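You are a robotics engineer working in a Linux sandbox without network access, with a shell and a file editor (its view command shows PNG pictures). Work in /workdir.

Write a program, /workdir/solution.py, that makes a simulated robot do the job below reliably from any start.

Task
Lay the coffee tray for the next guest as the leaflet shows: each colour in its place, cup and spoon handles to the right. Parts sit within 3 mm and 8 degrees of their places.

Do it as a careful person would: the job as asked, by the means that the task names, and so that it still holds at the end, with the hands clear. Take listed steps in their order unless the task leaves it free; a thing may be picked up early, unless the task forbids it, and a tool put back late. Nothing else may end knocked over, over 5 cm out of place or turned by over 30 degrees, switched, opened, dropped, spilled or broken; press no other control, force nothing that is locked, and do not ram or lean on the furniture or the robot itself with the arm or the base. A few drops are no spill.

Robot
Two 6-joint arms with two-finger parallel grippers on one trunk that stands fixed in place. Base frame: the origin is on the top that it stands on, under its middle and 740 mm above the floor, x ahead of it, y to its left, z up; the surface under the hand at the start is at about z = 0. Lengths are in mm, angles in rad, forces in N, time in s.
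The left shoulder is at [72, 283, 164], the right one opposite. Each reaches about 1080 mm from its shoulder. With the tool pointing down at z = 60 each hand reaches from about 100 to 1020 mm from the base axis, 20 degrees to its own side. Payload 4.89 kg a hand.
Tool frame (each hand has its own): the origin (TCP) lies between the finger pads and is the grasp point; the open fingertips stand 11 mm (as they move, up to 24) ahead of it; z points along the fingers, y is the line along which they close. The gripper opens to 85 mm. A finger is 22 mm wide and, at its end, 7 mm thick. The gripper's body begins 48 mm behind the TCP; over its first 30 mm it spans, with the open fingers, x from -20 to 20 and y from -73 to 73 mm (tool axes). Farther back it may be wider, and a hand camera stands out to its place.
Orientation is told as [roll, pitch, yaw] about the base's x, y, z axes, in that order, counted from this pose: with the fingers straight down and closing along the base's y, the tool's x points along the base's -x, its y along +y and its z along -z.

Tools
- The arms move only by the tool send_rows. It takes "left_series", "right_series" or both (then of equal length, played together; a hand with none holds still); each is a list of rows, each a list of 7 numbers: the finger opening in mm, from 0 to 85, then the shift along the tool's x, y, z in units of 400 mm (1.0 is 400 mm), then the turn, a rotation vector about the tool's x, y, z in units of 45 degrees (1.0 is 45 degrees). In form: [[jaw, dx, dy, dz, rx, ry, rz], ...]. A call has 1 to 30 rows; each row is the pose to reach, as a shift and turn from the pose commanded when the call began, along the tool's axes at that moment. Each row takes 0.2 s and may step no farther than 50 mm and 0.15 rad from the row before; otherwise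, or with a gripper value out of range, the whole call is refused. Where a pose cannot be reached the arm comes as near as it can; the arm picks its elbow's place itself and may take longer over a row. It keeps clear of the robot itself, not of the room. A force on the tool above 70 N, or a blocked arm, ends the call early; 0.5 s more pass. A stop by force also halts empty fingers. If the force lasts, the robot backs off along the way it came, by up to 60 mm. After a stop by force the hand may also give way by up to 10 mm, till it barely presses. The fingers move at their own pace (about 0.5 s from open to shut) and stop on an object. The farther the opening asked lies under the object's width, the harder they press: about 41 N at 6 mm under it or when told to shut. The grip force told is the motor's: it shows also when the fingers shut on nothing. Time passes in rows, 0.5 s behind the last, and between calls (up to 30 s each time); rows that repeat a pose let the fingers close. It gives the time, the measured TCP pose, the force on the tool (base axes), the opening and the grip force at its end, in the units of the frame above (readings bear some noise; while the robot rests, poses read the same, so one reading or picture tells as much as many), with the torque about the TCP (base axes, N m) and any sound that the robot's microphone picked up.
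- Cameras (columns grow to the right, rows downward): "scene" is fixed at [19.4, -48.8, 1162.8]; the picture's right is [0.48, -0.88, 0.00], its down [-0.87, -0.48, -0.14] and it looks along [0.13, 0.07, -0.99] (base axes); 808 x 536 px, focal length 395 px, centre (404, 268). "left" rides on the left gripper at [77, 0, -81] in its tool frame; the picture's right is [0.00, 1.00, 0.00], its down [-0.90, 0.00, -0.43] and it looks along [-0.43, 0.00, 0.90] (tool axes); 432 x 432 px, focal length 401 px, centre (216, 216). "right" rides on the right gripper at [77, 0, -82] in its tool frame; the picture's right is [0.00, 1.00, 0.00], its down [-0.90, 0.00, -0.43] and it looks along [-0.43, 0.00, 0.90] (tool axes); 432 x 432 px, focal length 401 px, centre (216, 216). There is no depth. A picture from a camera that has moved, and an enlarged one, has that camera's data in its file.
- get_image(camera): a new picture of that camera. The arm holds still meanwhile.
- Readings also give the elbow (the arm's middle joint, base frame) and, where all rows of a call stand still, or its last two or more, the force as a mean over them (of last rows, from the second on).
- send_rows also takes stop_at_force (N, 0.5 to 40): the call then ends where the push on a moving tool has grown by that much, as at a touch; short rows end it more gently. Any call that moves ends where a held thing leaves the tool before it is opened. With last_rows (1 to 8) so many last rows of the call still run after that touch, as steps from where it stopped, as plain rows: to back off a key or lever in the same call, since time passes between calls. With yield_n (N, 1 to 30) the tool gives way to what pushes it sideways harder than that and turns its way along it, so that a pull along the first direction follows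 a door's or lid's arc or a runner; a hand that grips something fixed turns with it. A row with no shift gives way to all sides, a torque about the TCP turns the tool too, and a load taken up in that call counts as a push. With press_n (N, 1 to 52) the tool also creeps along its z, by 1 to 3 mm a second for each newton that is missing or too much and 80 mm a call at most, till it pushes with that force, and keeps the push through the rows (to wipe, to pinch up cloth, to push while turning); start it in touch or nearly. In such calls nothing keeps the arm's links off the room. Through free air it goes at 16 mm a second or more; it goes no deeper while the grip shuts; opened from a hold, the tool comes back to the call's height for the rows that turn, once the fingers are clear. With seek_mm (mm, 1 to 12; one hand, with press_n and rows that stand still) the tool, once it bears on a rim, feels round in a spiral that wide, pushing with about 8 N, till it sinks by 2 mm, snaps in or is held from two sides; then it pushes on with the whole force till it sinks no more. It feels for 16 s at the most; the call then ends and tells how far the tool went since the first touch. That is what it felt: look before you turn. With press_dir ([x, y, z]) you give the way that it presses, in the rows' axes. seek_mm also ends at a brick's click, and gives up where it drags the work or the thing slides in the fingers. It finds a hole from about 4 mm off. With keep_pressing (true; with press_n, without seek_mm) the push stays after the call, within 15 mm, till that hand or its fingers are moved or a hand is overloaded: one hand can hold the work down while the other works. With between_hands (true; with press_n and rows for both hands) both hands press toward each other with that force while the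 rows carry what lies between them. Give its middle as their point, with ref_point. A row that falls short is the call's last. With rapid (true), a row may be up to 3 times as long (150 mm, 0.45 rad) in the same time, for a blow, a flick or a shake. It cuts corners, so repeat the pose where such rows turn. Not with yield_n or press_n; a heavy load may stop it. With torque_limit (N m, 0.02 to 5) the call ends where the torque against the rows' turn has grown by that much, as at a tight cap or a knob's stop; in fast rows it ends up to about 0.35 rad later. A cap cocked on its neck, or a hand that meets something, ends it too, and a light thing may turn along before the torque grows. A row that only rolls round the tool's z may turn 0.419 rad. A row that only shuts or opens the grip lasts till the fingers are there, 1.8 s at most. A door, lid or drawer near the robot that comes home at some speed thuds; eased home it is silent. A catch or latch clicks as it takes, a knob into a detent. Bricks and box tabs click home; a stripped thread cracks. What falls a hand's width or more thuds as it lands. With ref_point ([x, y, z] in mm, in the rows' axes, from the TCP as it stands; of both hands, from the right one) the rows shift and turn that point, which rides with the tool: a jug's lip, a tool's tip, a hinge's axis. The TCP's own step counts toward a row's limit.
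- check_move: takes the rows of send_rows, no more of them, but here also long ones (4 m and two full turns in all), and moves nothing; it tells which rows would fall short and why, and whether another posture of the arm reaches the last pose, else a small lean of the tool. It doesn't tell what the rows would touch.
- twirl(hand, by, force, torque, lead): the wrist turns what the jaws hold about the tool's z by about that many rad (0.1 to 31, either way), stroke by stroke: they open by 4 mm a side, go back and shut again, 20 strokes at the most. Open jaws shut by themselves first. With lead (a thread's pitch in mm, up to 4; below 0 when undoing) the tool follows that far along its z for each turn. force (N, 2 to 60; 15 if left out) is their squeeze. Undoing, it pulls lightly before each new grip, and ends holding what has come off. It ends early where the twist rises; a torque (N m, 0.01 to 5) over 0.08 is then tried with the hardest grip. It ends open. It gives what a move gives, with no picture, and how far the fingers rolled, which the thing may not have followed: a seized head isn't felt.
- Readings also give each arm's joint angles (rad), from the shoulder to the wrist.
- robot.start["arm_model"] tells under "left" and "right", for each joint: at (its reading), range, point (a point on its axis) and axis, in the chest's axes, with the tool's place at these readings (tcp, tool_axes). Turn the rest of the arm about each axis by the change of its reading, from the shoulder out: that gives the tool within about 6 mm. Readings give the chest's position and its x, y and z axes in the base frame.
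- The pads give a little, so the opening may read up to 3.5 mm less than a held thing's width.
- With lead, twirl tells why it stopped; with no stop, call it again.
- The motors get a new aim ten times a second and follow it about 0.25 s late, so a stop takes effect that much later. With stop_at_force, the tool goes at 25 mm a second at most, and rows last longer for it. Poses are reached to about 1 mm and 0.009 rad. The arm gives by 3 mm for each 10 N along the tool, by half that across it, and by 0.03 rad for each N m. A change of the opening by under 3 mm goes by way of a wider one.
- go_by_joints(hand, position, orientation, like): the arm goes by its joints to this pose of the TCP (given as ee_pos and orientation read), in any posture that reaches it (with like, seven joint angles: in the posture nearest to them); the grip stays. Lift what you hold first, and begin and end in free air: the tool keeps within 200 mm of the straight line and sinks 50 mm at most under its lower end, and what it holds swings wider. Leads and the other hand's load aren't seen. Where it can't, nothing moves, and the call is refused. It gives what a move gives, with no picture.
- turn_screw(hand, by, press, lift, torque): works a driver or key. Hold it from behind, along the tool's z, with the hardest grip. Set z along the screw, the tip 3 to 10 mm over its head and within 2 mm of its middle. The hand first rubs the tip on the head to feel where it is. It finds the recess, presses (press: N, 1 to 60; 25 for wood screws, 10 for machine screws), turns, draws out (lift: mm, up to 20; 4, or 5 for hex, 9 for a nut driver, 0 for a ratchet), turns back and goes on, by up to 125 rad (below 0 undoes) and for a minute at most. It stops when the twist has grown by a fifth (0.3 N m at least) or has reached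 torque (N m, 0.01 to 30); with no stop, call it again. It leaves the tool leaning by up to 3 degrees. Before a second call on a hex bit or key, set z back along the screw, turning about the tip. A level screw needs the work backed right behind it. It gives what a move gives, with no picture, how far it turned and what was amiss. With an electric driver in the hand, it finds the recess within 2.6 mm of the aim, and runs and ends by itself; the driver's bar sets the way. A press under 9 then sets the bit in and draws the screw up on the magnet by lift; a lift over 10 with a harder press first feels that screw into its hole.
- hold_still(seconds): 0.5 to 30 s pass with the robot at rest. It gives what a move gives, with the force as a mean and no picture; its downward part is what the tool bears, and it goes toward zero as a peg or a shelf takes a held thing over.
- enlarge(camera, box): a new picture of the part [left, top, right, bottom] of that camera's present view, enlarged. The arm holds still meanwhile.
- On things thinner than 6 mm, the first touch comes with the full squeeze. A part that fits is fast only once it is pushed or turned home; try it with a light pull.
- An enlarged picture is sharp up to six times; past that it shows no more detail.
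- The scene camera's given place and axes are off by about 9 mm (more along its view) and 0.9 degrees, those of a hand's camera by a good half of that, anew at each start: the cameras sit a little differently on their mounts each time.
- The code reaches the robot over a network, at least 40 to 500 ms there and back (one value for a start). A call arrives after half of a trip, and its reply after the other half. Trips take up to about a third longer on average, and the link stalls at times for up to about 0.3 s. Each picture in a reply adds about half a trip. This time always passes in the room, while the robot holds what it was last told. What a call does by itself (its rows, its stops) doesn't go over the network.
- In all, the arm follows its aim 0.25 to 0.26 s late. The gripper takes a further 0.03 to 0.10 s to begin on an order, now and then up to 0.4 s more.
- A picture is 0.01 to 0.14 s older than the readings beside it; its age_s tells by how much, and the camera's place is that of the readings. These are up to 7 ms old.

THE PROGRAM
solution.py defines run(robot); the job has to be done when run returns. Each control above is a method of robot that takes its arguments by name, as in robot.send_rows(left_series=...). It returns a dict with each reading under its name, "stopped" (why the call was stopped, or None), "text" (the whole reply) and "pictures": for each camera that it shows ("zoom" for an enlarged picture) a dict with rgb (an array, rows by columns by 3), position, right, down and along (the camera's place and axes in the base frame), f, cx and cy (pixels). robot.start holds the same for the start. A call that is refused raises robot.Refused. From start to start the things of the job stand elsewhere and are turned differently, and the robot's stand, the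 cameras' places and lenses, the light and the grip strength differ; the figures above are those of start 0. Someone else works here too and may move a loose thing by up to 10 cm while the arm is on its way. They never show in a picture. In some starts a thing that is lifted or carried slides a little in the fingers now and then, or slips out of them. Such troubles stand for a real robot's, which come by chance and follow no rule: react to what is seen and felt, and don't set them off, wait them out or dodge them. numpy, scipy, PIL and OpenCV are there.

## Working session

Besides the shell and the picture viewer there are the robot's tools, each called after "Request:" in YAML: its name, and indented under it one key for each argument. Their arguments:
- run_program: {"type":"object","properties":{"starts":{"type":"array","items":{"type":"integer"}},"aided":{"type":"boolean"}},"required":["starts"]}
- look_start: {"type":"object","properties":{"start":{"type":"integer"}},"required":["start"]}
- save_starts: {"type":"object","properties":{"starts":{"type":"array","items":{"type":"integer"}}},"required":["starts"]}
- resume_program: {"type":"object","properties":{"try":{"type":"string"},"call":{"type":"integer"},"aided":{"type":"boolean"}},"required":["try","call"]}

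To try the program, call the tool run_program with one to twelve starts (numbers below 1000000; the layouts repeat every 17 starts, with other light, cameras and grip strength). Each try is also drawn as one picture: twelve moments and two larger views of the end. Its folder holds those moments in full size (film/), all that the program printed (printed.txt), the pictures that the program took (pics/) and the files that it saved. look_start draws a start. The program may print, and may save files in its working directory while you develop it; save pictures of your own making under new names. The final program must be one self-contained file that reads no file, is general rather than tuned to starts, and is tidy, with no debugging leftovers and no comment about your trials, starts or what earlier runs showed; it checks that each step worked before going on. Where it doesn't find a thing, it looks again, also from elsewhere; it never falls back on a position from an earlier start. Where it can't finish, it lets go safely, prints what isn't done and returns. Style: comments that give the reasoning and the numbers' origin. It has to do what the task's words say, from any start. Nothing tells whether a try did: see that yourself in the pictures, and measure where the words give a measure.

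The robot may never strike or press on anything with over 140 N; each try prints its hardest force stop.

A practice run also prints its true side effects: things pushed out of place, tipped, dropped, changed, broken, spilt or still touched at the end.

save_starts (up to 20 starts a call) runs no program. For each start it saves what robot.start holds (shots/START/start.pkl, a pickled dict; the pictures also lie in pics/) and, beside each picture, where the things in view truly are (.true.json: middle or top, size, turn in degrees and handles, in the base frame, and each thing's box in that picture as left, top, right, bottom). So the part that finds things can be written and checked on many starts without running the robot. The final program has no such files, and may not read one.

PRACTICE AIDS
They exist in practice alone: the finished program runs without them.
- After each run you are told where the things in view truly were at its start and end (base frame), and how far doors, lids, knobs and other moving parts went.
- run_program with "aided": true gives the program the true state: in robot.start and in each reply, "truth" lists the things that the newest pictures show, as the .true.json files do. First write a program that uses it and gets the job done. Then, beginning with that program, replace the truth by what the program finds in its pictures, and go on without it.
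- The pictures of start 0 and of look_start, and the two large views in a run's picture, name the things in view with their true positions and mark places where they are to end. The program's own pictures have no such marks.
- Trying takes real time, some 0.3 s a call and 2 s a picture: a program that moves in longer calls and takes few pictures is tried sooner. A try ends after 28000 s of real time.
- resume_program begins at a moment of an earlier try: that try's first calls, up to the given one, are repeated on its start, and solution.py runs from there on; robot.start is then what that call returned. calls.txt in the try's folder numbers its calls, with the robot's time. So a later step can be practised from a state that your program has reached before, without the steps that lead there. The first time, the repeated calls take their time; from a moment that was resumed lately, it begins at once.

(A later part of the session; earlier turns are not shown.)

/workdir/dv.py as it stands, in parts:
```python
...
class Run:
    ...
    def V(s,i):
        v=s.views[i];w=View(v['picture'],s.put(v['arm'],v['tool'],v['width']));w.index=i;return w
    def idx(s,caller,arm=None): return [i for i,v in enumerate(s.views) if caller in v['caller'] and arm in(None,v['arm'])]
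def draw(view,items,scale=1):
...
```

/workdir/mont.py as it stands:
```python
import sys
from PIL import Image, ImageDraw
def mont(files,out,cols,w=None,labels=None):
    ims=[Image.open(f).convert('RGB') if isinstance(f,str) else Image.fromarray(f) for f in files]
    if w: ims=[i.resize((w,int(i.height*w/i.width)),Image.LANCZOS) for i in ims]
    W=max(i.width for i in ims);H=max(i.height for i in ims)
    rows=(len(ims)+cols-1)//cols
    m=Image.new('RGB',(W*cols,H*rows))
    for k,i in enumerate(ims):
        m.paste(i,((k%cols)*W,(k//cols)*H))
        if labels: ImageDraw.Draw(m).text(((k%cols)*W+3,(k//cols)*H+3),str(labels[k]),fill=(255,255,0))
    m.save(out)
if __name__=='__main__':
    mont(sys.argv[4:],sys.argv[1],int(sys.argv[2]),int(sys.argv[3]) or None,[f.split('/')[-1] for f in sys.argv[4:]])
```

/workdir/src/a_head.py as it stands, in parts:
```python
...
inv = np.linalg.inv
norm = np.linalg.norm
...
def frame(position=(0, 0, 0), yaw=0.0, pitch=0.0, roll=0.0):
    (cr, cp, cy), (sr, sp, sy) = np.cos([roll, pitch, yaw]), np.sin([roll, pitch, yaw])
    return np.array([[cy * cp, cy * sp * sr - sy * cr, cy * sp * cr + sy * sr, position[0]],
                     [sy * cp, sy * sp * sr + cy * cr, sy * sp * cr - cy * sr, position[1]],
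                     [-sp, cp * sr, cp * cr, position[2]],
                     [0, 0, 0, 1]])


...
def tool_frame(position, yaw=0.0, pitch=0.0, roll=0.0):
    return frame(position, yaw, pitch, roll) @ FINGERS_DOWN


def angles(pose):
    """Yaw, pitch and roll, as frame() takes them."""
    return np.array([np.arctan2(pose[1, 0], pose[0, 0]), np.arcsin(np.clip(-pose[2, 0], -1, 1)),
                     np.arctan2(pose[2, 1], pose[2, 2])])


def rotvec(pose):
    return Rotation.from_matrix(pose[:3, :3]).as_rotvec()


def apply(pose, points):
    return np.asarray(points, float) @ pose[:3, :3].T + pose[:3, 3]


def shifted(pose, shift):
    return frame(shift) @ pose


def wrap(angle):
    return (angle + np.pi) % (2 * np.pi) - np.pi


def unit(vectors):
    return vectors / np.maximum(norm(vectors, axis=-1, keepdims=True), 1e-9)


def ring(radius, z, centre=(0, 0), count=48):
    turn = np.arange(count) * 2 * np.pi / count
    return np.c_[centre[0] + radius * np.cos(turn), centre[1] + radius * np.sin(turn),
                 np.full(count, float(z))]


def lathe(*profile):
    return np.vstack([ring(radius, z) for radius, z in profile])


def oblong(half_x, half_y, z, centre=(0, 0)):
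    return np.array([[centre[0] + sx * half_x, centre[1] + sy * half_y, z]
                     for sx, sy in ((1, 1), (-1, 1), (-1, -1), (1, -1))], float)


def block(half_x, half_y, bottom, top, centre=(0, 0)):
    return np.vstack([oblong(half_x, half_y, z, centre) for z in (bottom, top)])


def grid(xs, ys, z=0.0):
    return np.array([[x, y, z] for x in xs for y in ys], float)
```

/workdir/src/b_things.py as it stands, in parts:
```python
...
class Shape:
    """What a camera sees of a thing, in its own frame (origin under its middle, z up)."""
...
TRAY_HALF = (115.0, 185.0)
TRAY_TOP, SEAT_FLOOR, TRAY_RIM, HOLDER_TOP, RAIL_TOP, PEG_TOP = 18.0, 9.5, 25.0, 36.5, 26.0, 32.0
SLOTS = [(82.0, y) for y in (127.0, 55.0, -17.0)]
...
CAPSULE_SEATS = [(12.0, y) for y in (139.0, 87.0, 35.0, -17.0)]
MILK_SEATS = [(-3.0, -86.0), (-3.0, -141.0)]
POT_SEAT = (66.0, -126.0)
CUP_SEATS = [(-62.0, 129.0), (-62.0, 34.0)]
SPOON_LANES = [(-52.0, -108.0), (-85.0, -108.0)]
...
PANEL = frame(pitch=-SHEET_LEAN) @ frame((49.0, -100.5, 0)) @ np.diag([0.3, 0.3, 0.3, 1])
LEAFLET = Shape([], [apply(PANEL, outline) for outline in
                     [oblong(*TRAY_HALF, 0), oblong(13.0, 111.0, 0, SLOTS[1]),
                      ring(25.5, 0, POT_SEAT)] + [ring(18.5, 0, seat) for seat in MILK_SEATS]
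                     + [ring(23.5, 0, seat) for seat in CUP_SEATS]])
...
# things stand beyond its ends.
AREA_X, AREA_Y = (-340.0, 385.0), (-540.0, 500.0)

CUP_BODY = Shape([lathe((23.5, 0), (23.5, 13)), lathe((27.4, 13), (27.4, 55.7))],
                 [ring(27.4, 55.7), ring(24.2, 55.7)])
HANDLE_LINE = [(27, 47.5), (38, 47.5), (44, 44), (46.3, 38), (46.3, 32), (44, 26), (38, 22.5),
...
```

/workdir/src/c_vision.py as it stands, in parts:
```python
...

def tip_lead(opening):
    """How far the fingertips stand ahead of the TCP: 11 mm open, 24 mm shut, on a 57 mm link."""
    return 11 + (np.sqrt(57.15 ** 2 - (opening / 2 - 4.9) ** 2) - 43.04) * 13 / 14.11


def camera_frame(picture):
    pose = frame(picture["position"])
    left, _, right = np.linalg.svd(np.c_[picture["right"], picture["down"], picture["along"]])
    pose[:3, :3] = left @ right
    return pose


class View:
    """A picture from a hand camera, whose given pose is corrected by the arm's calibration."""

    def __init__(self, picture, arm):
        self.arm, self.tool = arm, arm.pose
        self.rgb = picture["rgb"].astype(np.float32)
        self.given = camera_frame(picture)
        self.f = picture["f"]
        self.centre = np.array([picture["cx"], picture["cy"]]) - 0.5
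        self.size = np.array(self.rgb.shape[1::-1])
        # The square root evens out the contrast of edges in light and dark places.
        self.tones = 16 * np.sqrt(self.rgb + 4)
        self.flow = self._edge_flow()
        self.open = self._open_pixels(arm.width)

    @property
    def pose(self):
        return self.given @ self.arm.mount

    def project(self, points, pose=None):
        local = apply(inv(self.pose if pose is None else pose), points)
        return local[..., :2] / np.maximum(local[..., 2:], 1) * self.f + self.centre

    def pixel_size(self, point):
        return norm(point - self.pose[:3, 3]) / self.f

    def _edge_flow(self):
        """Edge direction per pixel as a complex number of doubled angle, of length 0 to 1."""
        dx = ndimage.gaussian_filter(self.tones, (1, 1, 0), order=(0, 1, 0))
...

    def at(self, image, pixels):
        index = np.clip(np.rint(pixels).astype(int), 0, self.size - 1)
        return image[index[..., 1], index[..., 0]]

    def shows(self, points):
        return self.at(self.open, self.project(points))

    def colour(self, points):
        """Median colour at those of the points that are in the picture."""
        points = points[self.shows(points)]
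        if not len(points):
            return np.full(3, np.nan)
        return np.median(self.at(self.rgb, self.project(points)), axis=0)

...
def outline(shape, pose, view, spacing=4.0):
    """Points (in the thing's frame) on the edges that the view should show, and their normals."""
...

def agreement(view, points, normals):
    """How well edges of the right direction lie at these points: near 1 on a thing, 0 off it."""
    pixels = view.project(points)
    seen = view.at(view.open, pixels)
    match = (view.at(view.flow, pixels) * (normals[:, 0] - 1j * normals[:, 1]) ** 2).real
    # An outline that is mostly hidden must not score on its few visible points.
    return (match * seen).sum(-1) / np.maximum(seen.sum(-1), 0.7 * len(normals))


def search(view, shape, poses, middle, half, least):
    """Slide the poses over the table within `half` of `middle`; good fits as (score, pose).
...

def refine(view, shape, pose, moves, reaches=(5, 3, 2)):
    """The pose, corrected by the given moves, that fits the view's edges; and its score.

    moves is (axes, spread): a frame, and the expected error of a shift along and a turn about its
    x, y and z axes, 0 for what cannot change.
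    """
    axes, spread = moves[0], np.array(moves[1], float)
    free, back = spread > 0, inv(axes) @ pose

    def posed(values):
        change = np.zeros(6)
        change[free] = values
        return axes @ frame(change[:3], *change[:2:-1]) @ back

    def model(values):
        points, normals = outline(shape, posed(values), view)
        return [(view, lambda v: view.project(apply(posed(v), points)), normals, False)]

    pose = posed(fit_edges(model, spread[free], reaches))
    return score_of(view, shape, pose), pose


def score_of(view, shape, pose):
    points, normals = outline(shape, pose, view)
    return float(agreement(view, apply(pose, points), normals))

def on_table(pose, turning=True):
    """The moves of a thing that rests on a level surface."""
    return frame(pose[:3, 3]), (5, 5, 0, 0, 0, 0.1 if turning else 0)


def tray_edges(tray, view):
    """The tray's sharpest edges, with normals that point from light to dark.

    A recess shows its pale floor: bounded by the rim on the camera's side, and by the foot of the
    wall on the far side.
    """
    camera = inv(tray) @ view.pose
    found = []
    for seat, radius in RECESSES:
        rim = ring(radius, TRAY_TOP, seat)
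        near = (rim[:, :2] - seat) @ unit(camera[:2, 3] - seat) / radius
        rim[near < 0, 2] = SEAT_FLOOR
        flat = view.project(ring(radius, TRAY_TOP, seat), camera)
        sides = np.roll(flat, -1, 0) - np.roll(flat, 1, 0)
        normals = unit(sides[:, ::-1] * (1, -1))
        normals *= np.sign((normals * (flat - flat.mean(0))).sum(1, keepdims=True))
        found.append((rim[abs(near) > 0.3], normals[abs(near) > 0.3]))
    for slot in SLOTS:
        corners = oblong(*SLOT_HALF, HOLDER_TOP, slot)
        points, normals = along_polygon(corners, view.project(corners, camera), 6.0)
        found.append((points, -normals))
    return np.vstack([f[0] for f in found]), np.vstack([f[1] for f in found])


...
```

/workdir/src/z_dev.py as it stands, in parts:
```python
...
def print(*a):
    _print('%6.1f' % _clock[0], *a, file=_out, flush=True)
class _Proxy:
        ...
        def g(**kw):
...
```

```bash
cd /workdir && cat > t7.py <<'E'
from dv import *
def skew(v): return np.cross(np.eye(3),v)
def pose_of(o,n):
    r,p,y=o[n+'_orientation'];return tool_frame(o[n+'_ee_pos'],y,p,r)
for d in ('006_start1','006_start10','007_start0'):
  r=Run('runs/'+d)
  for n in('right','left'):
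    aim=pose_of(r.L['start'],n);R_=np.diag([.33]*3+[.003]*3)**2;P=R_*4
    print(d,n)
    for i,k,kw,o in r.calls:
        if k!='send_rows' or n+'_series' not in kw: continue
        row=np.array(kw[n+'_series'][-1]);st=np.eye(4);st[:3,3]=row[1:4]*400;st[:3,:3]=Rotation.from_rotvec(row[4:]*np.pi/4).as_matrix()
        new=aim@st;F=np.eye(6);F[:3,3:]=-skew(new[:3,3]-aim[:3,3]);dist=norm(st[:3,3])
        P=F@P@F.T+np.diag([.05]*3+[.0001]*3)**2
        m=pose_of(o,n);miss=np.r_[m[:3,3]-new[:3,3],rotvec(m@inv(new))]
        rest=len(kw[n+'_series'])>1 and kw[n+'_series'][-1]==kw[n+'_series'][-2]
        cam=[v for v in r.views if v['call']==i+1 and v['arm']==n]
        extra=''
        if cam:
            t=camera_frame(cam[0]['picture'])@inv(r.arms[n].lens);extra='cam-ee %s %s'%(t[:3,3]-m[:3,3],(rotvec(t@inv(m))*1000).round(1))
        if d=='007_start0' and i>30: break
        print(i,'%4.0f'%dist,miss[:3],(miss[3:]*1000).round(1),'' if rest else 'moving',o['stopped'] and 'STOP' or '',extra)
        aim=new
        if o['stopped']: P=P+np.diag([10]*3+[.01]*3)**2
        if rest or o['stopped']:
            K=P@inv(P+R_);c=K@miss;P=P-K@P
            aim=new.copy();aim[:3,3]+=c[:3];aim[:3,:3]=Rotation.from_rotvec(c[3:]).as_matrix()@new[:3,:3]
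E
python3 t7.py | head -120
```

```text
006_start1 right
2  138 [-1.  -3.1 -0.7] [-0. -2.  0.]   
4  420 [-0.17  4.93  2.33] [-4.  2. -4.]   cam-ee [0.61 0.01 0.3 ] [-0.6  0.8  0.5]
6  245 [-5.15  0.69 -2.13] [-9.5 -0.8  1.5]   cam-ee [ 0.07 -0.4  -0.04] [ 0.2  0.3 -0.5]
8  136 [ 1.15  1.53 -0.47] [ 0.6 -3.2 -1.6]   cam-ee [-0.15 -0.36 -0.16] [-2.4 -1.6  0. ]
10  109 [ 2.33 -0.58 -0.71] [ 1.6 -4.9 -1.1]   cam-ee [ 0.42 -1.29 -0.14] [ 0.4 -1.6 -0.9]
12   43 [ 2.01 -0.13 -0.33] [-1.6 -4.5  2.6]   cam-ee [-0.2  -0.47  0.12] [-0.7 -0.4  0.3]
14   77 [-0.18 -1.01 -0.64] [-0.3  0.1  1.1]   cam-ee [ 0.08  0.32 -0.04] [ 0.  -0.3 -0. ]
16   87 [ 1.73  0.83 -0.45] [ 2.7 -1.6  2. ]   cam-ee [ 0.49 -0.12  0.11] [ 1.4 -0.3  0.2]
18  188 [ 0.82 -0.38 -1.88] [-0.2  0.5  2.9]   cam-ee [-0.01 -0.23  0.15] [-2.4  0.8 -1. ]
21  533 [ 4.24 -0.24  1.36] [-0.4  0.5 -0.3]   
41  255 [ 3.27 -1.44 -1.33] [ 0.6 -6.6  0.8]   cam-ee [0.17 0.09 0.11] [-0.6  0.8 -1.8]
43  409 [1.81 1.62 0.09] [ 0.1  1.7 -2.8]   cam-ee [0.39 0.28 0.47] [ 0.1  0.3 -1.2]
45  365 [-2.9  -1.   -0.86] [ 3.3 -3.2  3.1]   cam-ee [ 0.32 -0.02  0.15] [ 0.8  0.3 -1.5]
006_start1 left
1   83 [2.2 1.6 0.6] [0. 0. 0.]   
3  581 [-0.75 -1.96 -0.39] [ 4.8 -4.5 -1.8]   
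22  640 [-1.8   2.46 -3.95] [ 2.6  2.6 -1. ]   cam-ee [ 0.48  0.55 -0.11] [ 0.4 -0.4  2.2]
24  133 [-1.65 -2.04  1.37] [-3.6  6.   1.7]   cam-ee [ 0.63  0.18 -0.44] [ 0.  -1.3  1.9]
26  110 [-1.09  0.79  1.64] [ 0.2  2.1 -1.5]   cam-ee [ 0.82 -0.35 -0.35] [ 0.  -1.1  1.4]
28   41 [-0.11 -1.56 -0.12] [-3.1  0.8  1.8]   cam-ee [-0.1   0.28 -0.36] [ 0.  -0.2  0.7]
30   78 [-0.86 -0.77  0.42] [-1.3 -3.8  0.8]   cam-ee [ 0.12  0.09 -0.59] [-0.2  0.2  1.3]
32   87 [ 0.5  -0.74  0.08] [ 0.3 -2.2  2.1]   cam-ee [-0.46 -0.67 -0.24] [-1.2  0.4  0.8]
34  459 [1.08 2.75 0.9 ] [-6.3 -1.3  0.2]   cam-ee [ 0.12  0.19 -0.23] [1.9 0.6 0.9]
36  393 [-0.49  0.75  1.28] [-1.9 -0.3  2.8]   cam-ee [ 0.28  0.2  -0.3 ] [ 0.9 -0.3  1.5]
38  578 [-0.    0.91  2.41] [ 1.1 -1.6  0.5]   cam-ee [-0.08  0.25 -0.01] [ 1.3 -0.5 -0.8]
40  276 [-1.13 -1.36 -1.98] [-3.2 -4.6  1.4]   
006_start10 right
2  149 [2.  0.6 0.3] [0. 0. 0.]   
4  455 [ 0.05 -1.46 -0.8 ] [-1.1 -3.6  0.8]   cam-ee [-0.12 -0.57 -0.01] [ 1.  -0.6 -0.1]
6  176 [-0.75  0.52 -0.58] [-1.9 -1.5 -3.7]   cam-ee [ 0.39  0.35 -0.24] [ 2.  -1.3 -0.9]
8  136 [0.66 0.23 0.61] [-0.7 -3.8 -0.9]   cam-ee [-0.35  0.67 -0.12] [ 0.7  0.5 -1.1]
10  111 [-1.06  0.53  0.27] [ 3.1 -6.  -2.4]   cam-ee [-0.64  1.17 -0.22] [2.9 1.3 0. ]
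12   40 [-0.04  0.03 -0.03] [ 0.6 -2.8 -3.3]   cam-ee [ 0.53  0.33 -0.19] [ 0.1 -1.4 -0.3]
14   77 [ 0.1   0.35 -0.26] [-3.7  0.1  1.5]   cam-ee [-0.03 -0.09 -0.02] [ 0.9 -0.2  0.7]
16   88 [ 0.4  -0.18 -0.18] [ 0.9 -1.4 -1.9]   cam-ee [-0.81 -0.54 -0.2 ] [0.6 1.3 1.3]
18  190 [-1.67 -0.24  1.8 ] [ 0.9 -2.  -3.8]   cam-ee [-0.23 -0.39  0.11] [-0.6  0.4  0.4]
21  533 [ 0.4  -1.56 -0.54] [ 0.3  0.9 -2.4]   
39  293 [-0.14  0.9   0.15] [ 1.4 -1.6 -3.5]   cam-ee [-0.25 -0.52 -0.17] [0.9 0.1 0.4]
41  415 [-0.24 -0.25 -1.96] [ 3.4 -1.2 -2.2]   cam-ee [-0.15 -0.35 -0.25] [-1.3  1.   0.5]
43  528 [-1.74  0.32 -0.73] [-0.8  1.5 -0.1]   cam-ee [-0.14 -0.14 -0.2 ] [-0.4 -0.4 -0.2]
45  389 [ 0.94  0.25 -2.88] [ 0.9 -1.4  2.8]   cam-ee [-0.41 -0.57 -0.55] [ 0.3 -0.3  0. ]
006_start10 left
1  106 [-0.7  0.9  1. ] [0. 0. 0.]   
3  466 [-0.09 -1.6  -0.83] [-0.8 -3.2 -3.4]   
22  640 [-0.71  0.16  0.51] [ 1.6  1.7 -2.8]   cam-ee [-0.23 -0.08 -0.09] [0.1 1.  1.3]
24  136 [ 1.34 -0.01 -0.12] [2.2 0.6 4. ]   cam-ee [-0.33  0.17 -0.1 ] [ 2.1  0.9 -0.1]
26  110 [-0.33  0.9  -1.19] [-0.3  3.1 -1.4]   cam-ee [-0.06  0.17 -0.13] [ 2.4 -0.4  1.1]
28   40 [ 0.71  0.29 -1.09] [1.7 2.3 3.9]   cam-ee [-0.33  0.   -0.08] [-0.4  1.  -1.9]
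30   78 [ 0.5  -0.2  -0.07] [ 1.1  1.9 -5.2]   cam-ee [-0.27 -0.07 -0.05] [-0.8 -0.6  1. ]
32   87 [ 0.69 -0.19 -0.75] [ 3.   2.8 -2. ]   cam-ee [0.   0.1  0.01] [-0.5 -0.2  0.8]
34  482 [-1.24  1.26 -0.72] [-3.9 -0.1 -1.8]   cam-ee [ 0.14 -0.14 -0.3 ] [ 1.3  0.1 -0.3]
36  406 [-0.19  1.81  0.62] [-0.1  5.5 -3.9]   cam-ee [ 0.03 -0.31 -0.12] [-0.1  0.8  0.2]
38  549 [-0.42 -1.87 -3.17] [ 0.4  0.8 -2.1]   
007_start0 right
2   90 [-2.1 -1.6  2.1] [0. 0. 0.]   
4  241 [ 4.43  1.12 -4.43] [ 2.4 -2.4 -0.1]   
9  316 [-2.65 -1.51 -0.37] [-0.9 16.7  5.1]   
14    6 [-0.21  0.14 -0.08] [2.1 8.  1.7]   
17    1 [1.38 0.29 0.38] [ 0.1 10.   3.6]   
20  122 [-0.59  1.77 -0.17] [-1.7  5.4  4.4]   
24    1 [0.08 1.62 0.11] [-2.5  4.3  3.9]   
26    0 [0.14 0.78 0.14] [-2.9  3.9  3.3]   
28    0 [0.61 0.54 0.13] [-2.9  3.6  2.9]   
30    1 [ 0.89  0.35 -0.09] [-2.9  3.4  2.6]   
007_start0 left
1  112 [0.4 2.  0.3] [0. 0. 0.]   
3  348 [ 0.36 -0.06 -0.25] [ 0.5 -3.8  0.4]   
```

```bash
cd /workdir && cat > t8.py <<'E'
from dv import *
def lc(c): c=np.log(np.maximum(c,.02));return np.array([c[0]-c[1],c[2]-c[1],c.mean()])
for s in (1,9,10,15):
    r=Run('runs/006_start%d'%s)
    i,j=r.idx('read_leaflet');V=r.V(i);Z=r.V(j);tray=r.tray[r.views[i]['arm']]
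    poses = [frame(yaw=yaw) @ frame((0, 100, 0)) for yaw in np.radians(np.arange(-12, 13, 2))]
    sc,p=search(V, LEAFLET, poses, apply(tray, (180, -100, 0)), (60, 130), 0.3)[0]
    sc,p=refine(V,LEAFLET,p,on_table(p));sc,p=refine(Z,LEAFLET,p,on_table(p))
    P=p@PANEL
    paper=Z.colour(apply(P,grid([-100,0,100],[-215,215])))
    table=V.colour(apply(tray,grid(np.arange(-100,150,20),np.arange(-280,-200,10))))
    print(s,round(sc,2),'paper',paper,'table',table,lc(paper/table))
    for nm,pts in [('slot',[grid(np.arange(-2,3)+x,np.arange(-20,21,4)+y) for x,y in SLOTS]),('caps',[grid(np.arange(-6,7,2)+x,np.arange(-6,7,2)+y) for x,y in CAPSULE_SEATS]),('milk',[ring(8,0,MILK_SEATS[0])]),('lid',[ring(16,0,POT_SEAT)]),('cup',[ring(10,0,CUP_SEATS[0])])]:
        print('  ',nm,*[lc(Z.colour(apply(P,q))/table/(paper.mean()/table.mean())) for q in pts])
    # spoon ends in the panel
    if s in(9,15):
        ys=np.arange(-175,-40,.5)
        for x in(-52,-85):
            px=Z.project(apply(P,grid([x],ys))).astype(np.float32);g=cv2.remap(Z.rgb,px[None,:,0],px[None,:,1],cv2.INTER_LINEAR)[0,:,1]
            on=ys[g>(g.max()+g.min())/2];print('   spoon',on.min(),on.max(),(on.min()+on.max())/2)
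for nm,c in dict(yellow=[1.51,1.15,.32],yellow2=[1.14,.99,.3],green=[.44,.9,.48],red=[.73,.31,.26],red2=[.61,.31,.21],purple=[.63,.46,.94],purple2=[.59,.31,.86],blue=[.32,.56,.95],orange=[1.03,.6,.31],black=[.32,.31,.32],milk=[1,1.3,1.9],lid=[.42,.98,1.02],lid2=[.3,.76,.62]).items(): print(nm,lc(np.array(c)))
E
python3 t8.py; grep -n -A3 SAYS runs/006_start15/dev.txt | cut -c1-400
```

```text
1 0.98 paper [181.  157.5 133.5] table [109. 111.  94.] [0.16 0.   0.4 ]
   slot [ 0.35 -1.58 -0.74] [-0.77 -0.89 -1.22] [ 1.57 -0.17 -1.32]
   caps [ 0.71  0.98 -1.09] [-0.59  0.58 -1.05] [ 0.9  -1.06 -1.11] [ 0.21 -0.02 -1.92]
   milk [-0.24  0.11 -0.52]
   lid [-0.95 -0.08 -1.16]
   cup [ 0.1  -0.15 -0.3 ]
9 0.97 paper [238.  211.  202.5] table [209. 193. 194.] [ 0.04 -0.05  0.09]
   slot [ 0.29 -1.81 -0.8 ] [-0.87 -1.04 -1.24] [ 1.42 -0.36 -1.31]
   caps [ 0.57  0.7  -1.08] [-0.69  0.4  -1.03] [ 0.81 -1.17 -1.09] [ 0.11 -0.24 -1.87]
   milk [-0.33  0.05 -0.53]
   lid [-1.   -0.28 -1.17]
   cup [ 0.07 -0.27 -0.38]
   spoon -159.5 -57.0 -108.25
   spoon -159.5 -57.0 -108.25
10 0.96 paper [255.  180.5 138.5] table [174. 129.  88.] [0.05 0.12 0.39]
   slot [ 0.31 -1.65 -0.76] [-0.75 -0.85 -1.21] [ 1.44 -0.25 -1.32]
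   caps [ 0.66  0.94 -1.05] [-0.6   0.57 -1.02] [ 0.84 -1.17 -1.16] [ 0.26 -0.14 -1.91]
   milk [-0.27  0.16 -0.52]
   lid [-0.9  -0.1  -1.15]
   cup [ 0.09 -0.09 -0.27]
15 0.98 paper [255. 227. 218.] table [164.5 168.5 157.5] [0.14 0.03 0.35]
   slot [ 0.34 -1.57 -0.76] [-0.8  -0.9  -1.28] [ 1.47 -0.17 -1.31]
   caps [ 0.63  0.83 -1.08] [-0.62  0.48 -1.1 ] [ 0.84 -0.97 -1.12] [ 0.15 -0.08 -1.85]
   milk [-0.26  0.1  -0.51]
   lid [-0.92 -0.14 -1.15]
   cup [ 0.1  -0.19 -0.34]
   spoon -160.0 -57.0 -108.5
   spoon -160.5 -57.0 -108.75
yellow [ 0.27 -1.28 -0.2 ]
yellow2 [ 0.14 -1.19 -0.36]
green [-0.72 -0.63 -0.55]
red [ 0.86 -0.18 -0.94]
red2 [ 0.68 -0.39 -1.08]
purple [ 0.31  0.71 -0.43]
purple2 [ 0.64  1.02 -0.62]
blue [-0.56  0.53 -0.59]
orange [ 0.54 -0.66 -0.55]
black [ 0.03  0.03 -1.15]
milk [-0.26  0.38  0.3 ]
lid [-0.85  0.04 -0.29]
lid2 [-0.93 -0.2  -0.65]
1:   1.9    call 1 SAYS ['head pan, tilt: [0.148, 1.131]']
2:   3.9    call 2 SAYS ['head pan, tilt: [0.148, 1.131]']
3:   7.5    call 3 SAYS ['head pan, tilt: [0.148, 1.131]']
4:  10.1    call 4 SAYS ['head pan, tilt: [0.148, 1.131]']
5-  10.1 tray 0.750002035730622 [261.59  39.65   0.  ] -0.004303610770940043
6:  15.4    call 6 SAYS ['head pan, tilt: [0.148, 1.131]']
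7:  19.3    call 8 SAYS ['head pan, tilt: [0.148, 1.131]']
8:  22.8    call 10 SAYS ['head pan, tilt: [0.148, 1.131]']
9:  27.3    call 12 SAYS ['head pan, tilt: [0.148, 1.131]']
10:  31.2    call 14 SAYS ['head pan, tilt: [0.148, 1.131]']
11:  34.7    call 16 SAYS ['right hand out of reach, approached as far as the arm can: row 11 (row 11: the arm would meet the other arm; short by 9.0 mm and 0.105 rad)', 'head pan, tilt: [0.148, 1.131]']
12-  34.7 right 6 0.8907766990291263 [256.62  40.4    0.46] 0.0009 [ 1.48  1.67 -5.48] [11.6 -1.1 -4.7]
13:  38.2    call 18 SAYS ['head pan, tilt: [0.148, 1.131]']
14-  38.2 leaflet [np.float64(0.94), np.float64(0.58), np.float64(0.53)] 0.9605953267271629 [508.71  25.13   0.  ] -1.43493179753278
15:  43.4    call 21 SAYS ['head pan, tilt: [0.148, 1.131]']
16:  47.4    call 22 SAYS ['head pan, tilt: [0.148, 1.131]']
17:  51.4    call 24 SAYS ['head pan, tilt: [0.148, 1.131]']
18:  55.1    call 26 SAYS ['head pan, tilt: [0.148, 1.131]']
19:  59.6    call 28 SAYS ['head pan, tilt: [0.148, 1.131]']
20:  63.1    call 30 SAYS ['head pan, tilt: [0.148, 1.131]']
21:  67.0    call 32 SAYS ['head pan, tilt: [0.148, 1.131]']
22-  67.0 left 6 0.8988439306358381 [256.5   40.84   0.38] -0.0032 [1.59 3.61 6.33] [2.  5.5 3.8]
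23:  71.4    call 34 SAYS ['head pan, tilt: [0.148, 1.131]']
24-  71.4 survey left [403. 399.  25.] True 289 81
25:  75.1    call 36 SAYS ['head pan, tilt: [0.148, 1.131]']
26-  75.1 survey left [ 42. 131.  25.] True 221 13
27:  78.7    call 38 SAYS ['head pan, tilt: [0.148, 1.131]']
28-  78.7 survey left [402.  69.  25.] True 212 5
29:  83.0    call 40 SAYS ['head pan, tilt: [0.148, 1.131]']
30:  85.7    call 41 SAYS ['head pan, tilt: [0.148, 1.131]']
31-  85.7 survey right [ 400. -351.   25.] True 71 70
32:  89.7    call 43 SAYS ['head pan, tilt: [0.148, 1.131]']
33-  89.7 survey right [  41. -169.   25.] True 11 10
```

```bash
cd /workdir && cp -r src src_old && python3 - <<'E'
import re
p='src/a_head.py';s=open(p).read()
s=s.replace('''def wrap(angle):''','''def above(pose, height):
    return shifted(pose, (0, 0, height))


def tilt_of(pose):
    return np.arccos(np.clip(pose[2, 2], -1, 1))


def wrap(angle):''')
open(p,'w').write(s)

p='src/b_things.py';s=open(p).read()
i=s.index('CUP_BODY = ')
s=s[:i]+'''
def tip_lead(opening):
    """How far the fingertips stand ahead of the TCP: 10.7 mm open, 24.6 mm shut, on a 57 mm link."""
    return 10.7 + 0.985 * (np.sqrt(57.15 ** 2 - (opening / 2 - 4.9) ** 2) - 43.04)


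@dataclass(eq=False)
class Grip:
    pose: np.ndarray    # of the tool, in the part's frame
    width: float
    cost: float


def grips(width, lowest, depth, yaws=(0,), x=0.0, cost=0.0):
    """Grips with the tool upright or leaning about the line along which it closes.

    The lower corner of the 22 mm wide fingertips stays at the height `lowest`, and the part's
    axis crosses the pads `depth` behind their tips.
    """
    found = []
    for yaw, pitch in itertools.product(yaws, np.radians([0, 15, 30, 45, 60, 70, -15, -30, -45, -60, -70])):
        height = lowest + depth * np.cos(pitch) + 11 * abs(np.sin(pitch))
        pose = tool_frame((x, 0, height), yaw, pitch) @ frame((0, 0, depth - tip_lead(width)))
        found.append(Grip(pose, width, cost + 12 * abs(pitch)))
    return found


@dataclass(eq=False)
class Kind:
    name: str
    shape: Shape
    patch: np.ndarray       # points that show its colour from above
    tint: tuple             # that colour, see tint(); None where the leaflet has to tell
    grips: list
    floor: float            # height of its underside when laid
    brim: float             # height of the edge that it passes on its way in
    round: bool = True
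    stand: list = field(default_factory=list)   # blocks of the stand on which it waits

    @property
    def points(self):
        return np.vstack([hull[::max(1, len(hull) // 16)] for hull in self.shape.hulls])


CUP_BODY = Shape([lathe((23.5, 0), (23.5, 13)), lathe((27.4, 13), (27.4, 55.7))],
                 [ring(27.4, 55.7), ring(24.2, 55.7)])
HANDLE_LINE = [(27, 47.5), (38, 47.5), (44, 44), (46.3, 38), (46.3, 32), (44, 26), (38, 22.5),
               (27, 22.5)]
HANDLE_SECTION = 3.2 * unit(np.array([p for p in itertools.product((-1., 0, 1), repeat=3) if any(p)]))
CUP_HANDLE = [np.vstack([HANDLE_SECTION + (r, 0, z) for r, z in piece])
              for piece in zip(HANDLE_LINE, HANDLE_LINE[1:])]
BOTH_WAYS = np.array([0, np.pi])
TEAL = (-0.85, -0.1, -0.45)

# A handle, and a packet's width, lie along x. The fingertips stay 2.5 mm or more over the tray.
PACKET = Kind("tea packet", Shape([block(28, 4.5, 0, 65.7)], [oblong(28, 4.5, 65.7)]),
              grid(np.arange(-24, 25, 4), (-2, 0, 2), 64), None, grips(9, 42, 14, BOTH_WAYS),
              SEAT_FLOOR, HOLDER_TOP, round=False, stand=[block(38, 24, -5, 14)])
CAPSULE = Kind("capsule", Shape([lathe((18.5, 0), (18.5, 1.2)),
                                 lathe((15.3, 1.2), (12.3, 25), (10.2, 28.6))]),
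               lathe((11, 8), (10, 18), (6, 27)), None, grips(28, 11, 8), SEAT_FLOOR, TRAY_TOP)
MILK = Kind("milk pot", Shape([lathe((13, 0), (15.8, 27.3)), lathe((18.8, 27.3), (18.8, 28.6))],
                              [ring(18.8, 28.6)]),
            lathe((11, 28.6), (15, 28.6)), (-0.25, 0.35, 0.25), grips(37.6, 14, 14),
            SEAT_FLOOR, TRAY_TOP)
POT = Kind("sugar pot", Shape([lathe((25, 0), (25, 43.6))], [ring(25, 43.6), ring(22.2, 43.6)]),
           ring(23.6, 43.6), TEAL, grips(50, 16, 14), SEAT_FLOOR, TRAY_TOP)
LID = Kind("lid", Shape([lathe((21, 0), (21, 6)), lathe((25.4, 6), (25.4, 8.8)),
                         lathe((7, 8.8), (8.5, 24), (5.8, 26.7))]),
           lathe((11, 8.8), (16, 8.8), (21, 8.8)), TEAL, grips(17, 11.5, 11),
           SEAT_FLOOR + 43.6 - 6, SEAT_FLOOR + 43.6)
CUP = Kind("cup", Shape(CUP_BODY.hulls + CUP_HANDLE, CUP_BODY.faces), ring(25.8, 55.7),
           (0.03, -0.03, 0.1),
           [grip for askew in (0, 0.35, -0.35, 0.7, -0.7)
            for grip in grips(54.8, 28, 13, BOTH_WAYS + askew, cost=8 * abs(askew))],
           SEAT_FLOOR, TRAY_TOP, round=False)
SPOON = Kind("spoon", Shape([block(38.8, 3.5, 0, 4.0, (13.7, 0)),
                             ring(1, 0) * (14.0, 9.6, 0) + (-38.8, 0, 5.0)]),
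             grid(np.arange(-20, 50, 2), (0,), 4), (0.02, 0.05, 0.2),
             grips(7, -3.5, 5, BOTH_WAYS, x=8), RAIL_TOP, PEG_TOP, round=False,
             stand=[block(45, 18, -13, -8, (10, 0))]
             + [block(3, 18, -13, 6, (x, 0)) for x in (-18, 39)])

# The leaflet's steps in their order.
STEPS = [(PACKET, SLOTS), (CAPSULE, CAPSULE_SEATS), (MILK, MILK_SEATS), (POT, [POT_SEAT]),
         (LID, [POT_SEAT]), (CUP, CUP_SEATS), (SPOON, SPOON_LANES)]
HANDLE_RIGHT = -np.pi / 2

'''
s=s.replace("AREA_X, AREA_Y = (-340.0, 385.0), (-540.0, 500.0)\n\n\ndef","AREA_X, AREA_Y = (-340.0, 385.0), (-540.0, 500.0)\n\n\ndef")
open(p,'w').write(s)

p='src/c_vision.py';s=open(p).read()
i=s.index('def tip_lead');j=s.index('def camera_frame')
s=s[:i]+s[j:]
s=s.replace('''    def at(self, image, pixels):''','''    def hide(self, shape, pose, margin):
        """Leave the pixels of a thing, and so many mm round it, out of what is measured next."""
        covered = np.zeros(self.open.shape, np.uint8)
        for hull in shape.hulls:
            if (apply(inv(self.pose) @ pose, hull)[:, 2] > 30).all():
                corners = self.project(apply(pose, hull)).round().astype(np.int32)
                cv2.fillConvexPoly(covered, cv2.convexHull(corners), 1)
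        size = 2 * int(margin / self.pixel_size(pose[:3, 3])) + 1
        self.open = self.open & (cv2.dilate(covered, np.ones((size, size), np.uint8)) == 0)

    def at(self, image, pixels):''')
s=s.replace('''def agreement(view, points, normals):
    """How well edges of the right direction lie at these points: near 1 on a thing, 0 off it."""
    pixels = view.project(points)
    seen = view.at(view.open, pixels)
    match = (view.at(view.flow, pixels) * (normals[:, 0] - 1j * normals[:, 1]) ** 2).real
    # An outline that is mostly hidden must not score on its few visible points.
    return (match * seen).sum(-1) / np.maximum(seen.sum(-1), 0.7 * len(normals))
''','''def agreement(view, points, normals, share=0.7):
    """How well edges of the right direction lie at these points: near 1 on a thing, 0 off it.

    An outline of which less than `share` is in sight must not score fully on its few points.
    """
    pixels = view.project(points)
    directions = (normals[:, 0] - 1j * normals[:, 1]) ** 2
    # Points of a rare direction weigh more, or any straight edge would pass for a long thing.
    weights = (np.maximum(np.outer(directions, directions.conj()).real, 0) ** 4).sum(1) ** -0.5
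    seen = view.at(view.open, pixels) * weights
    match = (view.at(view.flow, pixels) * directions).real
    return (match * seen).sum(-1) / np.maximum(seen.sum(-1), share * weights.sum())
''')
s=s.replace('''def refine(view, shape, pose, moves, reaches=(5, 3, 2)):''','''def refine(view, shape, pose, moves, reaches=(5, 3, 2), share=0.7):''')
s=s.replace('''    return score_of(view, shape, pose), pose


def score_of(view, shape, pose):
    points, normals = outline(shape, pose, view)
    return float(agreement(view, apply(pose, points), normals))''','''    return score_of(view, shape, pose, share), pose


def score_of(view, shape, pose, share=0.7):
    points, normals = outline(shape, pose, view)
    return float(agreement(view, apply(pose, points), normals, share))''')
s=s.replace('''def tray_edges(tray, view):''','''def tint(colour, white):
    """A colour against the grey table's, as logarithms: red to green, blue to green, brightness."""
    logs = np.log(np.maximum(colour / white, 0.02))
    return np.array([logs[0] - logs[1], logs[2] - logs[1], logs.mean()])


def likeness(seen, wanted):
    """From 0 to 1. Shade and gloss change a tint's strength and brightness more than its hue."""
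    chroma = complex(*wanted[:2])
    miss = (seen[..., 0] + 1j * seen[..., 1] - chroma) * np.exp(-1j * np.angle(chroma))
    return np.exp(-((miss.real / (0.15 + 0.25 * abs(chroma))) ** 2
                    + (miss.imag / (0.15 + 0.08 * abs(chroma))) ** 2
                    + ((seen[..., 2] - wanted[2]) / 0.5) ** 2) / 2)


def turn_handle(view, pose):
    """The cup's pose with the handle where the view shows it, and how clearly it does."""
    poses = [pose @ frame(yaw=yaw) for yaw in np.radians(np.arange(0, 360, 4))]
    scores = [score_of(view, CUP.shape, pose) for pose in poses]
    return poses[np.argmax(scores)], max(scores) - np.median(scores)


def tray_edges(tray, view):''')
open(p,'w').write(s)
E
cat src/a_head.py src/b_things.py src/c_vision.py src/d_arm.py > core.py
cat > t5.py <<'E'
from dv import *
KINDS={'tea packet':PACKET,'coffee capsule':CAPSULE,'milk pot':MILK,'sugar pot':POT,'sugar pot lid':LID,'espresso cup':CUP,'espresso spoon':SPOON}
def truths(tr):
    out=[]
    th=tr['things'] if isinstance(tr,dict) else tr
    for t in th:
        k=KINDS.get(t['name'])
        if not k: continue
        c=np.array(t['centre'],float);y=np.radians(t['yaw'])
        if k is CUP: c[:2]-=11.5*np.array([np.cos(y),np.sin(y)])
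        c[2]=t['foot_top_z'][0]
        out.append((k,frame(c,y)))
    return out
PAN={PACKET:[(.33,-1.65,-.76),(-.8,-.9,-1.23),(1.47,-.22,-1.31)],CAPSULE:[(.65,.88,-1.08),(-.62,.52,-1.05),(.85,-1.1,-1.12),(.18,-.1,-1.9)]}
if __name__=='__main__':
  for s in (1,10,15):
    r=Run('runs/006_start%d'%s)
    for i in r.idx('survey'):
        V=r.V(i);T=truths(r.views[i]['truth'])
        cam=V.pose;mid=cam[:3,3]-cam[:3,2]*cam[2,3]/cam[2,2]
        tray=r.tray[r.views[i]['arm']]
        cells=grid(np.arange(-330,330,15),np.arange(-500,500,15));cells=apply(tray,cells[(abs(cells[:,:2])>TRAY_HALF).any(1)&(cells[:,0]<130)])
        white=V.colour(cells)
        t0=time.time();out=[]
        for k,_ in STEPS:
            poses=[frame((0,0,{PACKET:5,SPOON:13}[k]),-np.pi/2+a) for a in(-.1,-.05,0,.05,.1)] if k.stand else [frame()]
            want=[k.tint] if k.tint else [np.array(c)*(.75,.75,1)+(0,0,.6) for c in PAN[k]]
            for sc,p in search(V,CUP_BODY if k is CUP else k.shape,poses,mid,(280,280),0.4):
                loc=apply(inv(tray),p[:3,3])
                if (abs(loc[:2])<TRAY_HALF).all() or not(AREA_X[0]<loc[0]<AREA_X[1] and AREA_Y[0]<loc[1]<AREA_Y[1]): continue
                d=[(norm(p[:2,3]-q[:2,3]),kk,q) for kk,q in T];d=min(d,key=lambda x:x[0]) if d else (99,None)
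                ok=d[0]<7 and d[1] is k
                t=tint(V.colour(apply(p,k.patch)),white);lk=max(likeness(t,w) for w in want)
                if not ok and not lk>.2: continue
                h=''
                if k is CUP: p,h=turn_handle(V,p);h='h%.2f'%h
                sc2,p=refine(V,k.shape,p,on_table(p,not k.round),(3,2))
                t=tint(V.colour(apply(p,k.patch)),white);lk=max(likeness(t,w) for w in want)
                if ok: out.append('OK %s %.2f lk%.2f %s d%.1f %s'%(k.name,sc2,lk,t,norm(p[:2,3]-d[2][:2,3]),h+('' if k.round else ' a%.0f'%np.degrees(wrap(angles(p)[0]-angles(d[2])[0])))))
                elif sc2>.5 and lk>.2: out.append('   x %s %.2f lk%.2f (%s) %s %s'%(k.name,sc2,lk,d[1].name if d[0]<25 else '',V.project(p[:3,3]).round(),h))
        print('---',s,i,'t %.1f'%(time.time()-t0));print('\n'.join(out))
E
python3 t5.py > t5.out; grep OK t5.out | sort | awk '{printf "%s%s",$0,(NR%2?"   |   ":"\n")}'; echo; grep -c ' x ' t5.out; grep ' x ' t5.out | awk '{k=$2; s=($3~/^[0-9]/)?$3:$4; print}' | sort -k2,2 -k3,3r -k4,4r | awk '{c[$2]++; if(c[$2]<7)print}'
```

```text
OK capsule 0.77 lk0.45 [ 0.46  0.94 -0.12] d0.8    |   OK capsule 0.81 lk0.50 [ 0.44  0.94 -0.27] d1.3 
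OK capsule 0.82 lk0.48 [ 0.55  1.01 -0.32] d1.1    |   OK capsule 0.83 lk0.50 [ 0.78 -1.23 -0.43] d1.2 
OK capsule 0.90 lk0.43 [-0.73  0.65 -0.24] d0.9    |   OK capsule 0.90 lk0.85 [ 0.73 -1.03 -0.48] d1.4 
OK capsule 0.91 lk0.54 [ 0.56 -1.12 -0.56] d1.0    |   OK capsule 0.91 lk0.93 [ 0.68 -0.82 -0.35] d0.5 
OK capsule 0.92 lk0.45 [ 0.58 -1.17 -0.57] d0.7    |   OK capsule 0.93 lk0.19 [-0.87  0.74 -0.23] d1.1 
OK capsule 0.94 lk0.44 [-0.73  0.67 -0.45] d0.9    |   OK capsule 0.95 lk0.24 [ 0.69  1.17 -0.24] d1.7 
OK capsule 0.95 lk0.42 [ 0.6   1.06 -0.35] d1.0    |   OK capsule 0.95 lk0.48 [-0.72  0.65 -0.48] d1.0 
OK capsule 0.95 lk0.48 [-0.73  0.64 -0.47] d0.9    |   OK capsule 0.95 lk0.96 [ 0.1  -0.04 -1.24] d0.9 
OK capsule 0.97 lk0.26 [-0.83  0.72 -0.4 ] d1.1    |   OK capsule 0.97 lk0.60 [ 0.06  0.09 -1.21] d0.3 
OK capsule 0.97 lk0.82 [ 0.06  0.   -1.21] d0.8    |   OK cup 0.64 lk0.96 [ 0.05 -0.01  0.  ] d3.5 h0.07 a2
OK cup 0.70 lk0.82 [ 0.01 -0.1  -0.13] d4.0 h0.04 a-3   |   OK cup 0.75 lk0.80 [ 0.04 -0.1  -0.14] d4.4 h0.05 a0
OK cup 0.79 lk0.69 [0.08 0.06 0.35] d0.3 h0.07 a-1   |   OK cup 0.82 lk0.63 [0.12 0.02 0.44] d1.6 h0.10 a-0
OK cup 0.85 lk0.80 [0.11 0.01 0.28] d0.7 h0.08 a-1   |   OK cup 0.87 lk0.89 [ 0.08 -0.01  0.28] d1.7 h0.13 a127
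OK cup 0.90 lk0.85 [-0.    0.03  0.28] d0.6 h0.12 a-1   |   OK lid 0.81 lk0.98 [-0.84 -0.07 -0.51] d1.8 
OK lid 0.86 lk0.76 [-0.84  0.05 -0.27] d0.7    |   OK lid 0.89 lk0.83 [-0.95 -0.19 -0.65] d0.7 
OK milk pot 0.74 lk0.88 [-0.25  0.42  0.44] d0.7    |   OK milk pot 0.77 lk0.92 [-0.21  0.3   0.09] d1.4 
OK milk pot 0.83 lk0.98 [-0.24  0.38  0.26] d0.9    |   OK milk pot 0.90 lk0.96 [-0.24  0.39  0.35] d0.6 
OK milk pot 0.91 lk0.96 [-0.26  0.41  0.31] d0.6    |   OK milk pot 0.93 lk0.75 [-0.24  0.18  0.35] d1.7 
OK milk pot 0.93 lk0.92 [-0.24  0.26  0.3 ] d1.3    |   OK milk pot 0.96 lk0.96 [-0.22  0.37  0.37] d0.6 
OK milk pot 0.96 lk0.99 [-0.22  0.33  0.22] d0.5    |   OK milk pot 0.96 lk0.99 [-0.24  0.37  0.24] d0.8 
OK milk pot 0.97 lk0.99 [-0.24  0.35  0.33] d0.5    |   OK spoon 0.37 lk0.01 [ 0.16 -0.31 -0.6 ] d6.6  a-2
OK spoon 0.44 lk0.96 [0.02 0.09 0.12] d3.7  a0   |   OK spoon 0.46 lk0.00 [ 0.12 -0.45 -0.79] d5.2  a5
OK spoon 0.46 lk0.94 [0.06 0.04 0.09] d4.8  a-0   |   OK spoon 0.51 lk0.88 [0.02 0.13 0.17] d2.1  a0
OK spoon 0.56 lk0.52 [ 0.12 -0.08 -0.  ] d2.5  a-0   |   OK spoon 0.60 lk0.95 [-0.02  0.08  0.25] d0.6  a-2
OK spoon 0.64 lk0.78 [-0.08  0.08  0.16] d1.8  a-2   |   OK spoon 0.68 lk0.88 [-0.04  0.03  0.34] d1.3  a0
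OK spoon 0.76 lk0.85 [0.   0.08 0.47] d0.9  a-2   |   OK spoon 0.80 lk0.74 [0.02 0.17 0.3 ] d0.5  a-2
OK sugar pot 0.73 lk0.72 [-0.56 -0.11 -0.47] d1.1    |   OK sugar pot 0.77 lk0.89 [-0.68 -0.1  -0.5 ] d1.6 
OK sugar pot 0.80 lk0.35 [-0.41  0.04 -0.14] d1.0    |   OK sugar pot 0.81 lk0.73 [-0.56 -0.07 -0.4 ] d0.9 
OK tea packet 0.66 lk0.87 [ 1.29 -0.11 -0.72] d0.8  a-3   |   OK tea packet 0.69 lk0.68 [ 0.06 -1.35 -0.28] d1.0  a-1
OK tea packet 0.71 lk0.68 [ 0.03 -1.22 -0.24] d0.2  a-0   |   OK tea packet 0.72 lk0.89 [ 0.13 -1.26 -0.07] d0.8  a-0
OK tea packet 0.73 lk0.76 [ 1.26 -0.06 -0.52] d0.4  a0   |   OK tea packet 0.73 lk0.86 [-0.75 -0.7  -0.61] d0.6  a0
OK tea packet 0.77 lk0.98 [ 0.31 -1.27 -0.17] d1.4  a-0   |   OK tea packet 0.78 lk0.91 [ 1.2  -0.08 -0.73] d1.7  a-0
OK tea packet 0.78 lk0.94 [ 1.11 -0.11 -0.59] d0.4  a0   |   OK tea packet 0.79 lk0.82 [-0.73 -0.62 -0.56] d0.9  a-0
OK tea packet 0.79 lk0.85 [-0.73 -0.65 -0.53] d0.4  a-0   |   OK tea packet 0.79 lk0.99 [ 0.24 -1.26 -0.2 ] d1.4  a1
OK tea packet 0.80 lk0.83 [-0.78 -0.76 -0.63] d2.6  a-0   |   OK tea packet 0.82 lk0.84 [-0.75 -0.67 -0.58] d0.7  a-0
OK tea packet 0.83 lk0.77 [ 1.25 -0.03 -0.65] d1.4  a0   |   
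31
   x capsule 0.87 lk0.26 (milk pot) [283. 287.] 
   x capsule 0.81 lk0.25 (milk pot) [416. 190.] 
   x capsule 0.81 lk0.22 (milk pot) [339.  32.] 
   x capsule 0.79 lk0.21 (milk pot) [317. 206.] 
   x capsule 0.77 lk0.29 (milk pot) [165. 212.] 
   x capsule 0.76 lk0.38 (milk pot) [ 90. 287.] 
   x cup 0.51 lk0.59 (lid) [205. 161.] h0.02
   x cup 0.51 lk0.36 (cup) [236.  50.] h0.04
   x cup 0.50 lk0.45 (cup) [ 43. 247.] h0.10
   x lid 0.60 lk0.52 (sugar pot) [31. 76.] 
   x lid 0.54 lk0.23 (sugar pot) [281.  57.] 
   x milk pot 0.94 lk0.35 (cup) [219. 143.] 
   x milk pot 0.75 lk0.25 (cup) [146. 144.] 
   x milk pot 0.71 lk0.20 (sugar pot) [275.  54.] 
   x milk pot 0.70 lk0.37 (cup) [153. 157.] 
   x milk pot 0.69 lk0.33 (cup) [131. 148.] 
   x spoon 0.57 lk0.91 () [331. 353.] 
   x spoon 0.55 lk0.59 () [ 43. 250.] 
   x spoon 0.55 lk0.55 () [ 85. 353.] 
   x spoon 0.54 lk0.56 () [ 94. 348.] 
   x spoon 0.52 lk0.43 () [341. 375.] 
   x spoon 0.51 lk0.55 () [410. 268.] 
   x sugar pot 0.74 lk0.45 (lid) [220. 325.] 
   x sugar pot 0.69 lk0.43 (lid) [312. 154.] 
   x sugar pot 0.69 lk0.52 (lid) [202. 160.] 
   x tea packet 0.57 lk0.88 (tea packet) [ 51. 153.] 
   x tea packet 0.51 lk0.71 (tea packet) [ 50. 115.] 
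```

```bash
cd /workdir && cat > t9.py <<'E'
from t5 import *
def crop(V,k,p,size=110,sc=4,pose2=None):
    im=draw(V,[(k.shape,p,'')],sc)
    c=(V.project(apply(p,k.points.mean(0)))*sc).astype(int);h=size*sc//2
    im=cv2.copyMakeBorder(im,h,h,h,h,cv2.BORDER_CONSTANT);c=np.clip(c,0,432*sc)
    return im[c[1]:c[1]+2*h,c[0]:c[0]+2*h].copy()
if __name__=='__main__':
  ims=[];lab=[]
  for s in (1,10,15):
    r=Run('runs/006_start%d'%s)
    for i in r.idx('survey'):
        V=r.V(i)
        for k,p in truths(r.views[i]['truth']):
            if k in(CUP,SPOON) and V.shows(p[:3,3]):
                ims.append(crop(V,k,p,100));lab.append((s,i,k.name,round(score_of(V,k.shape,p),2)))
  o=sorted(range(len(ims)),key=lambda i:lab[i][2])[:16]
  mont([ims[i] for i in o],'v/cs.png',4,labels=[lab[i] for i in o])
E
python3 t9.py
```

```text
(no output)
```

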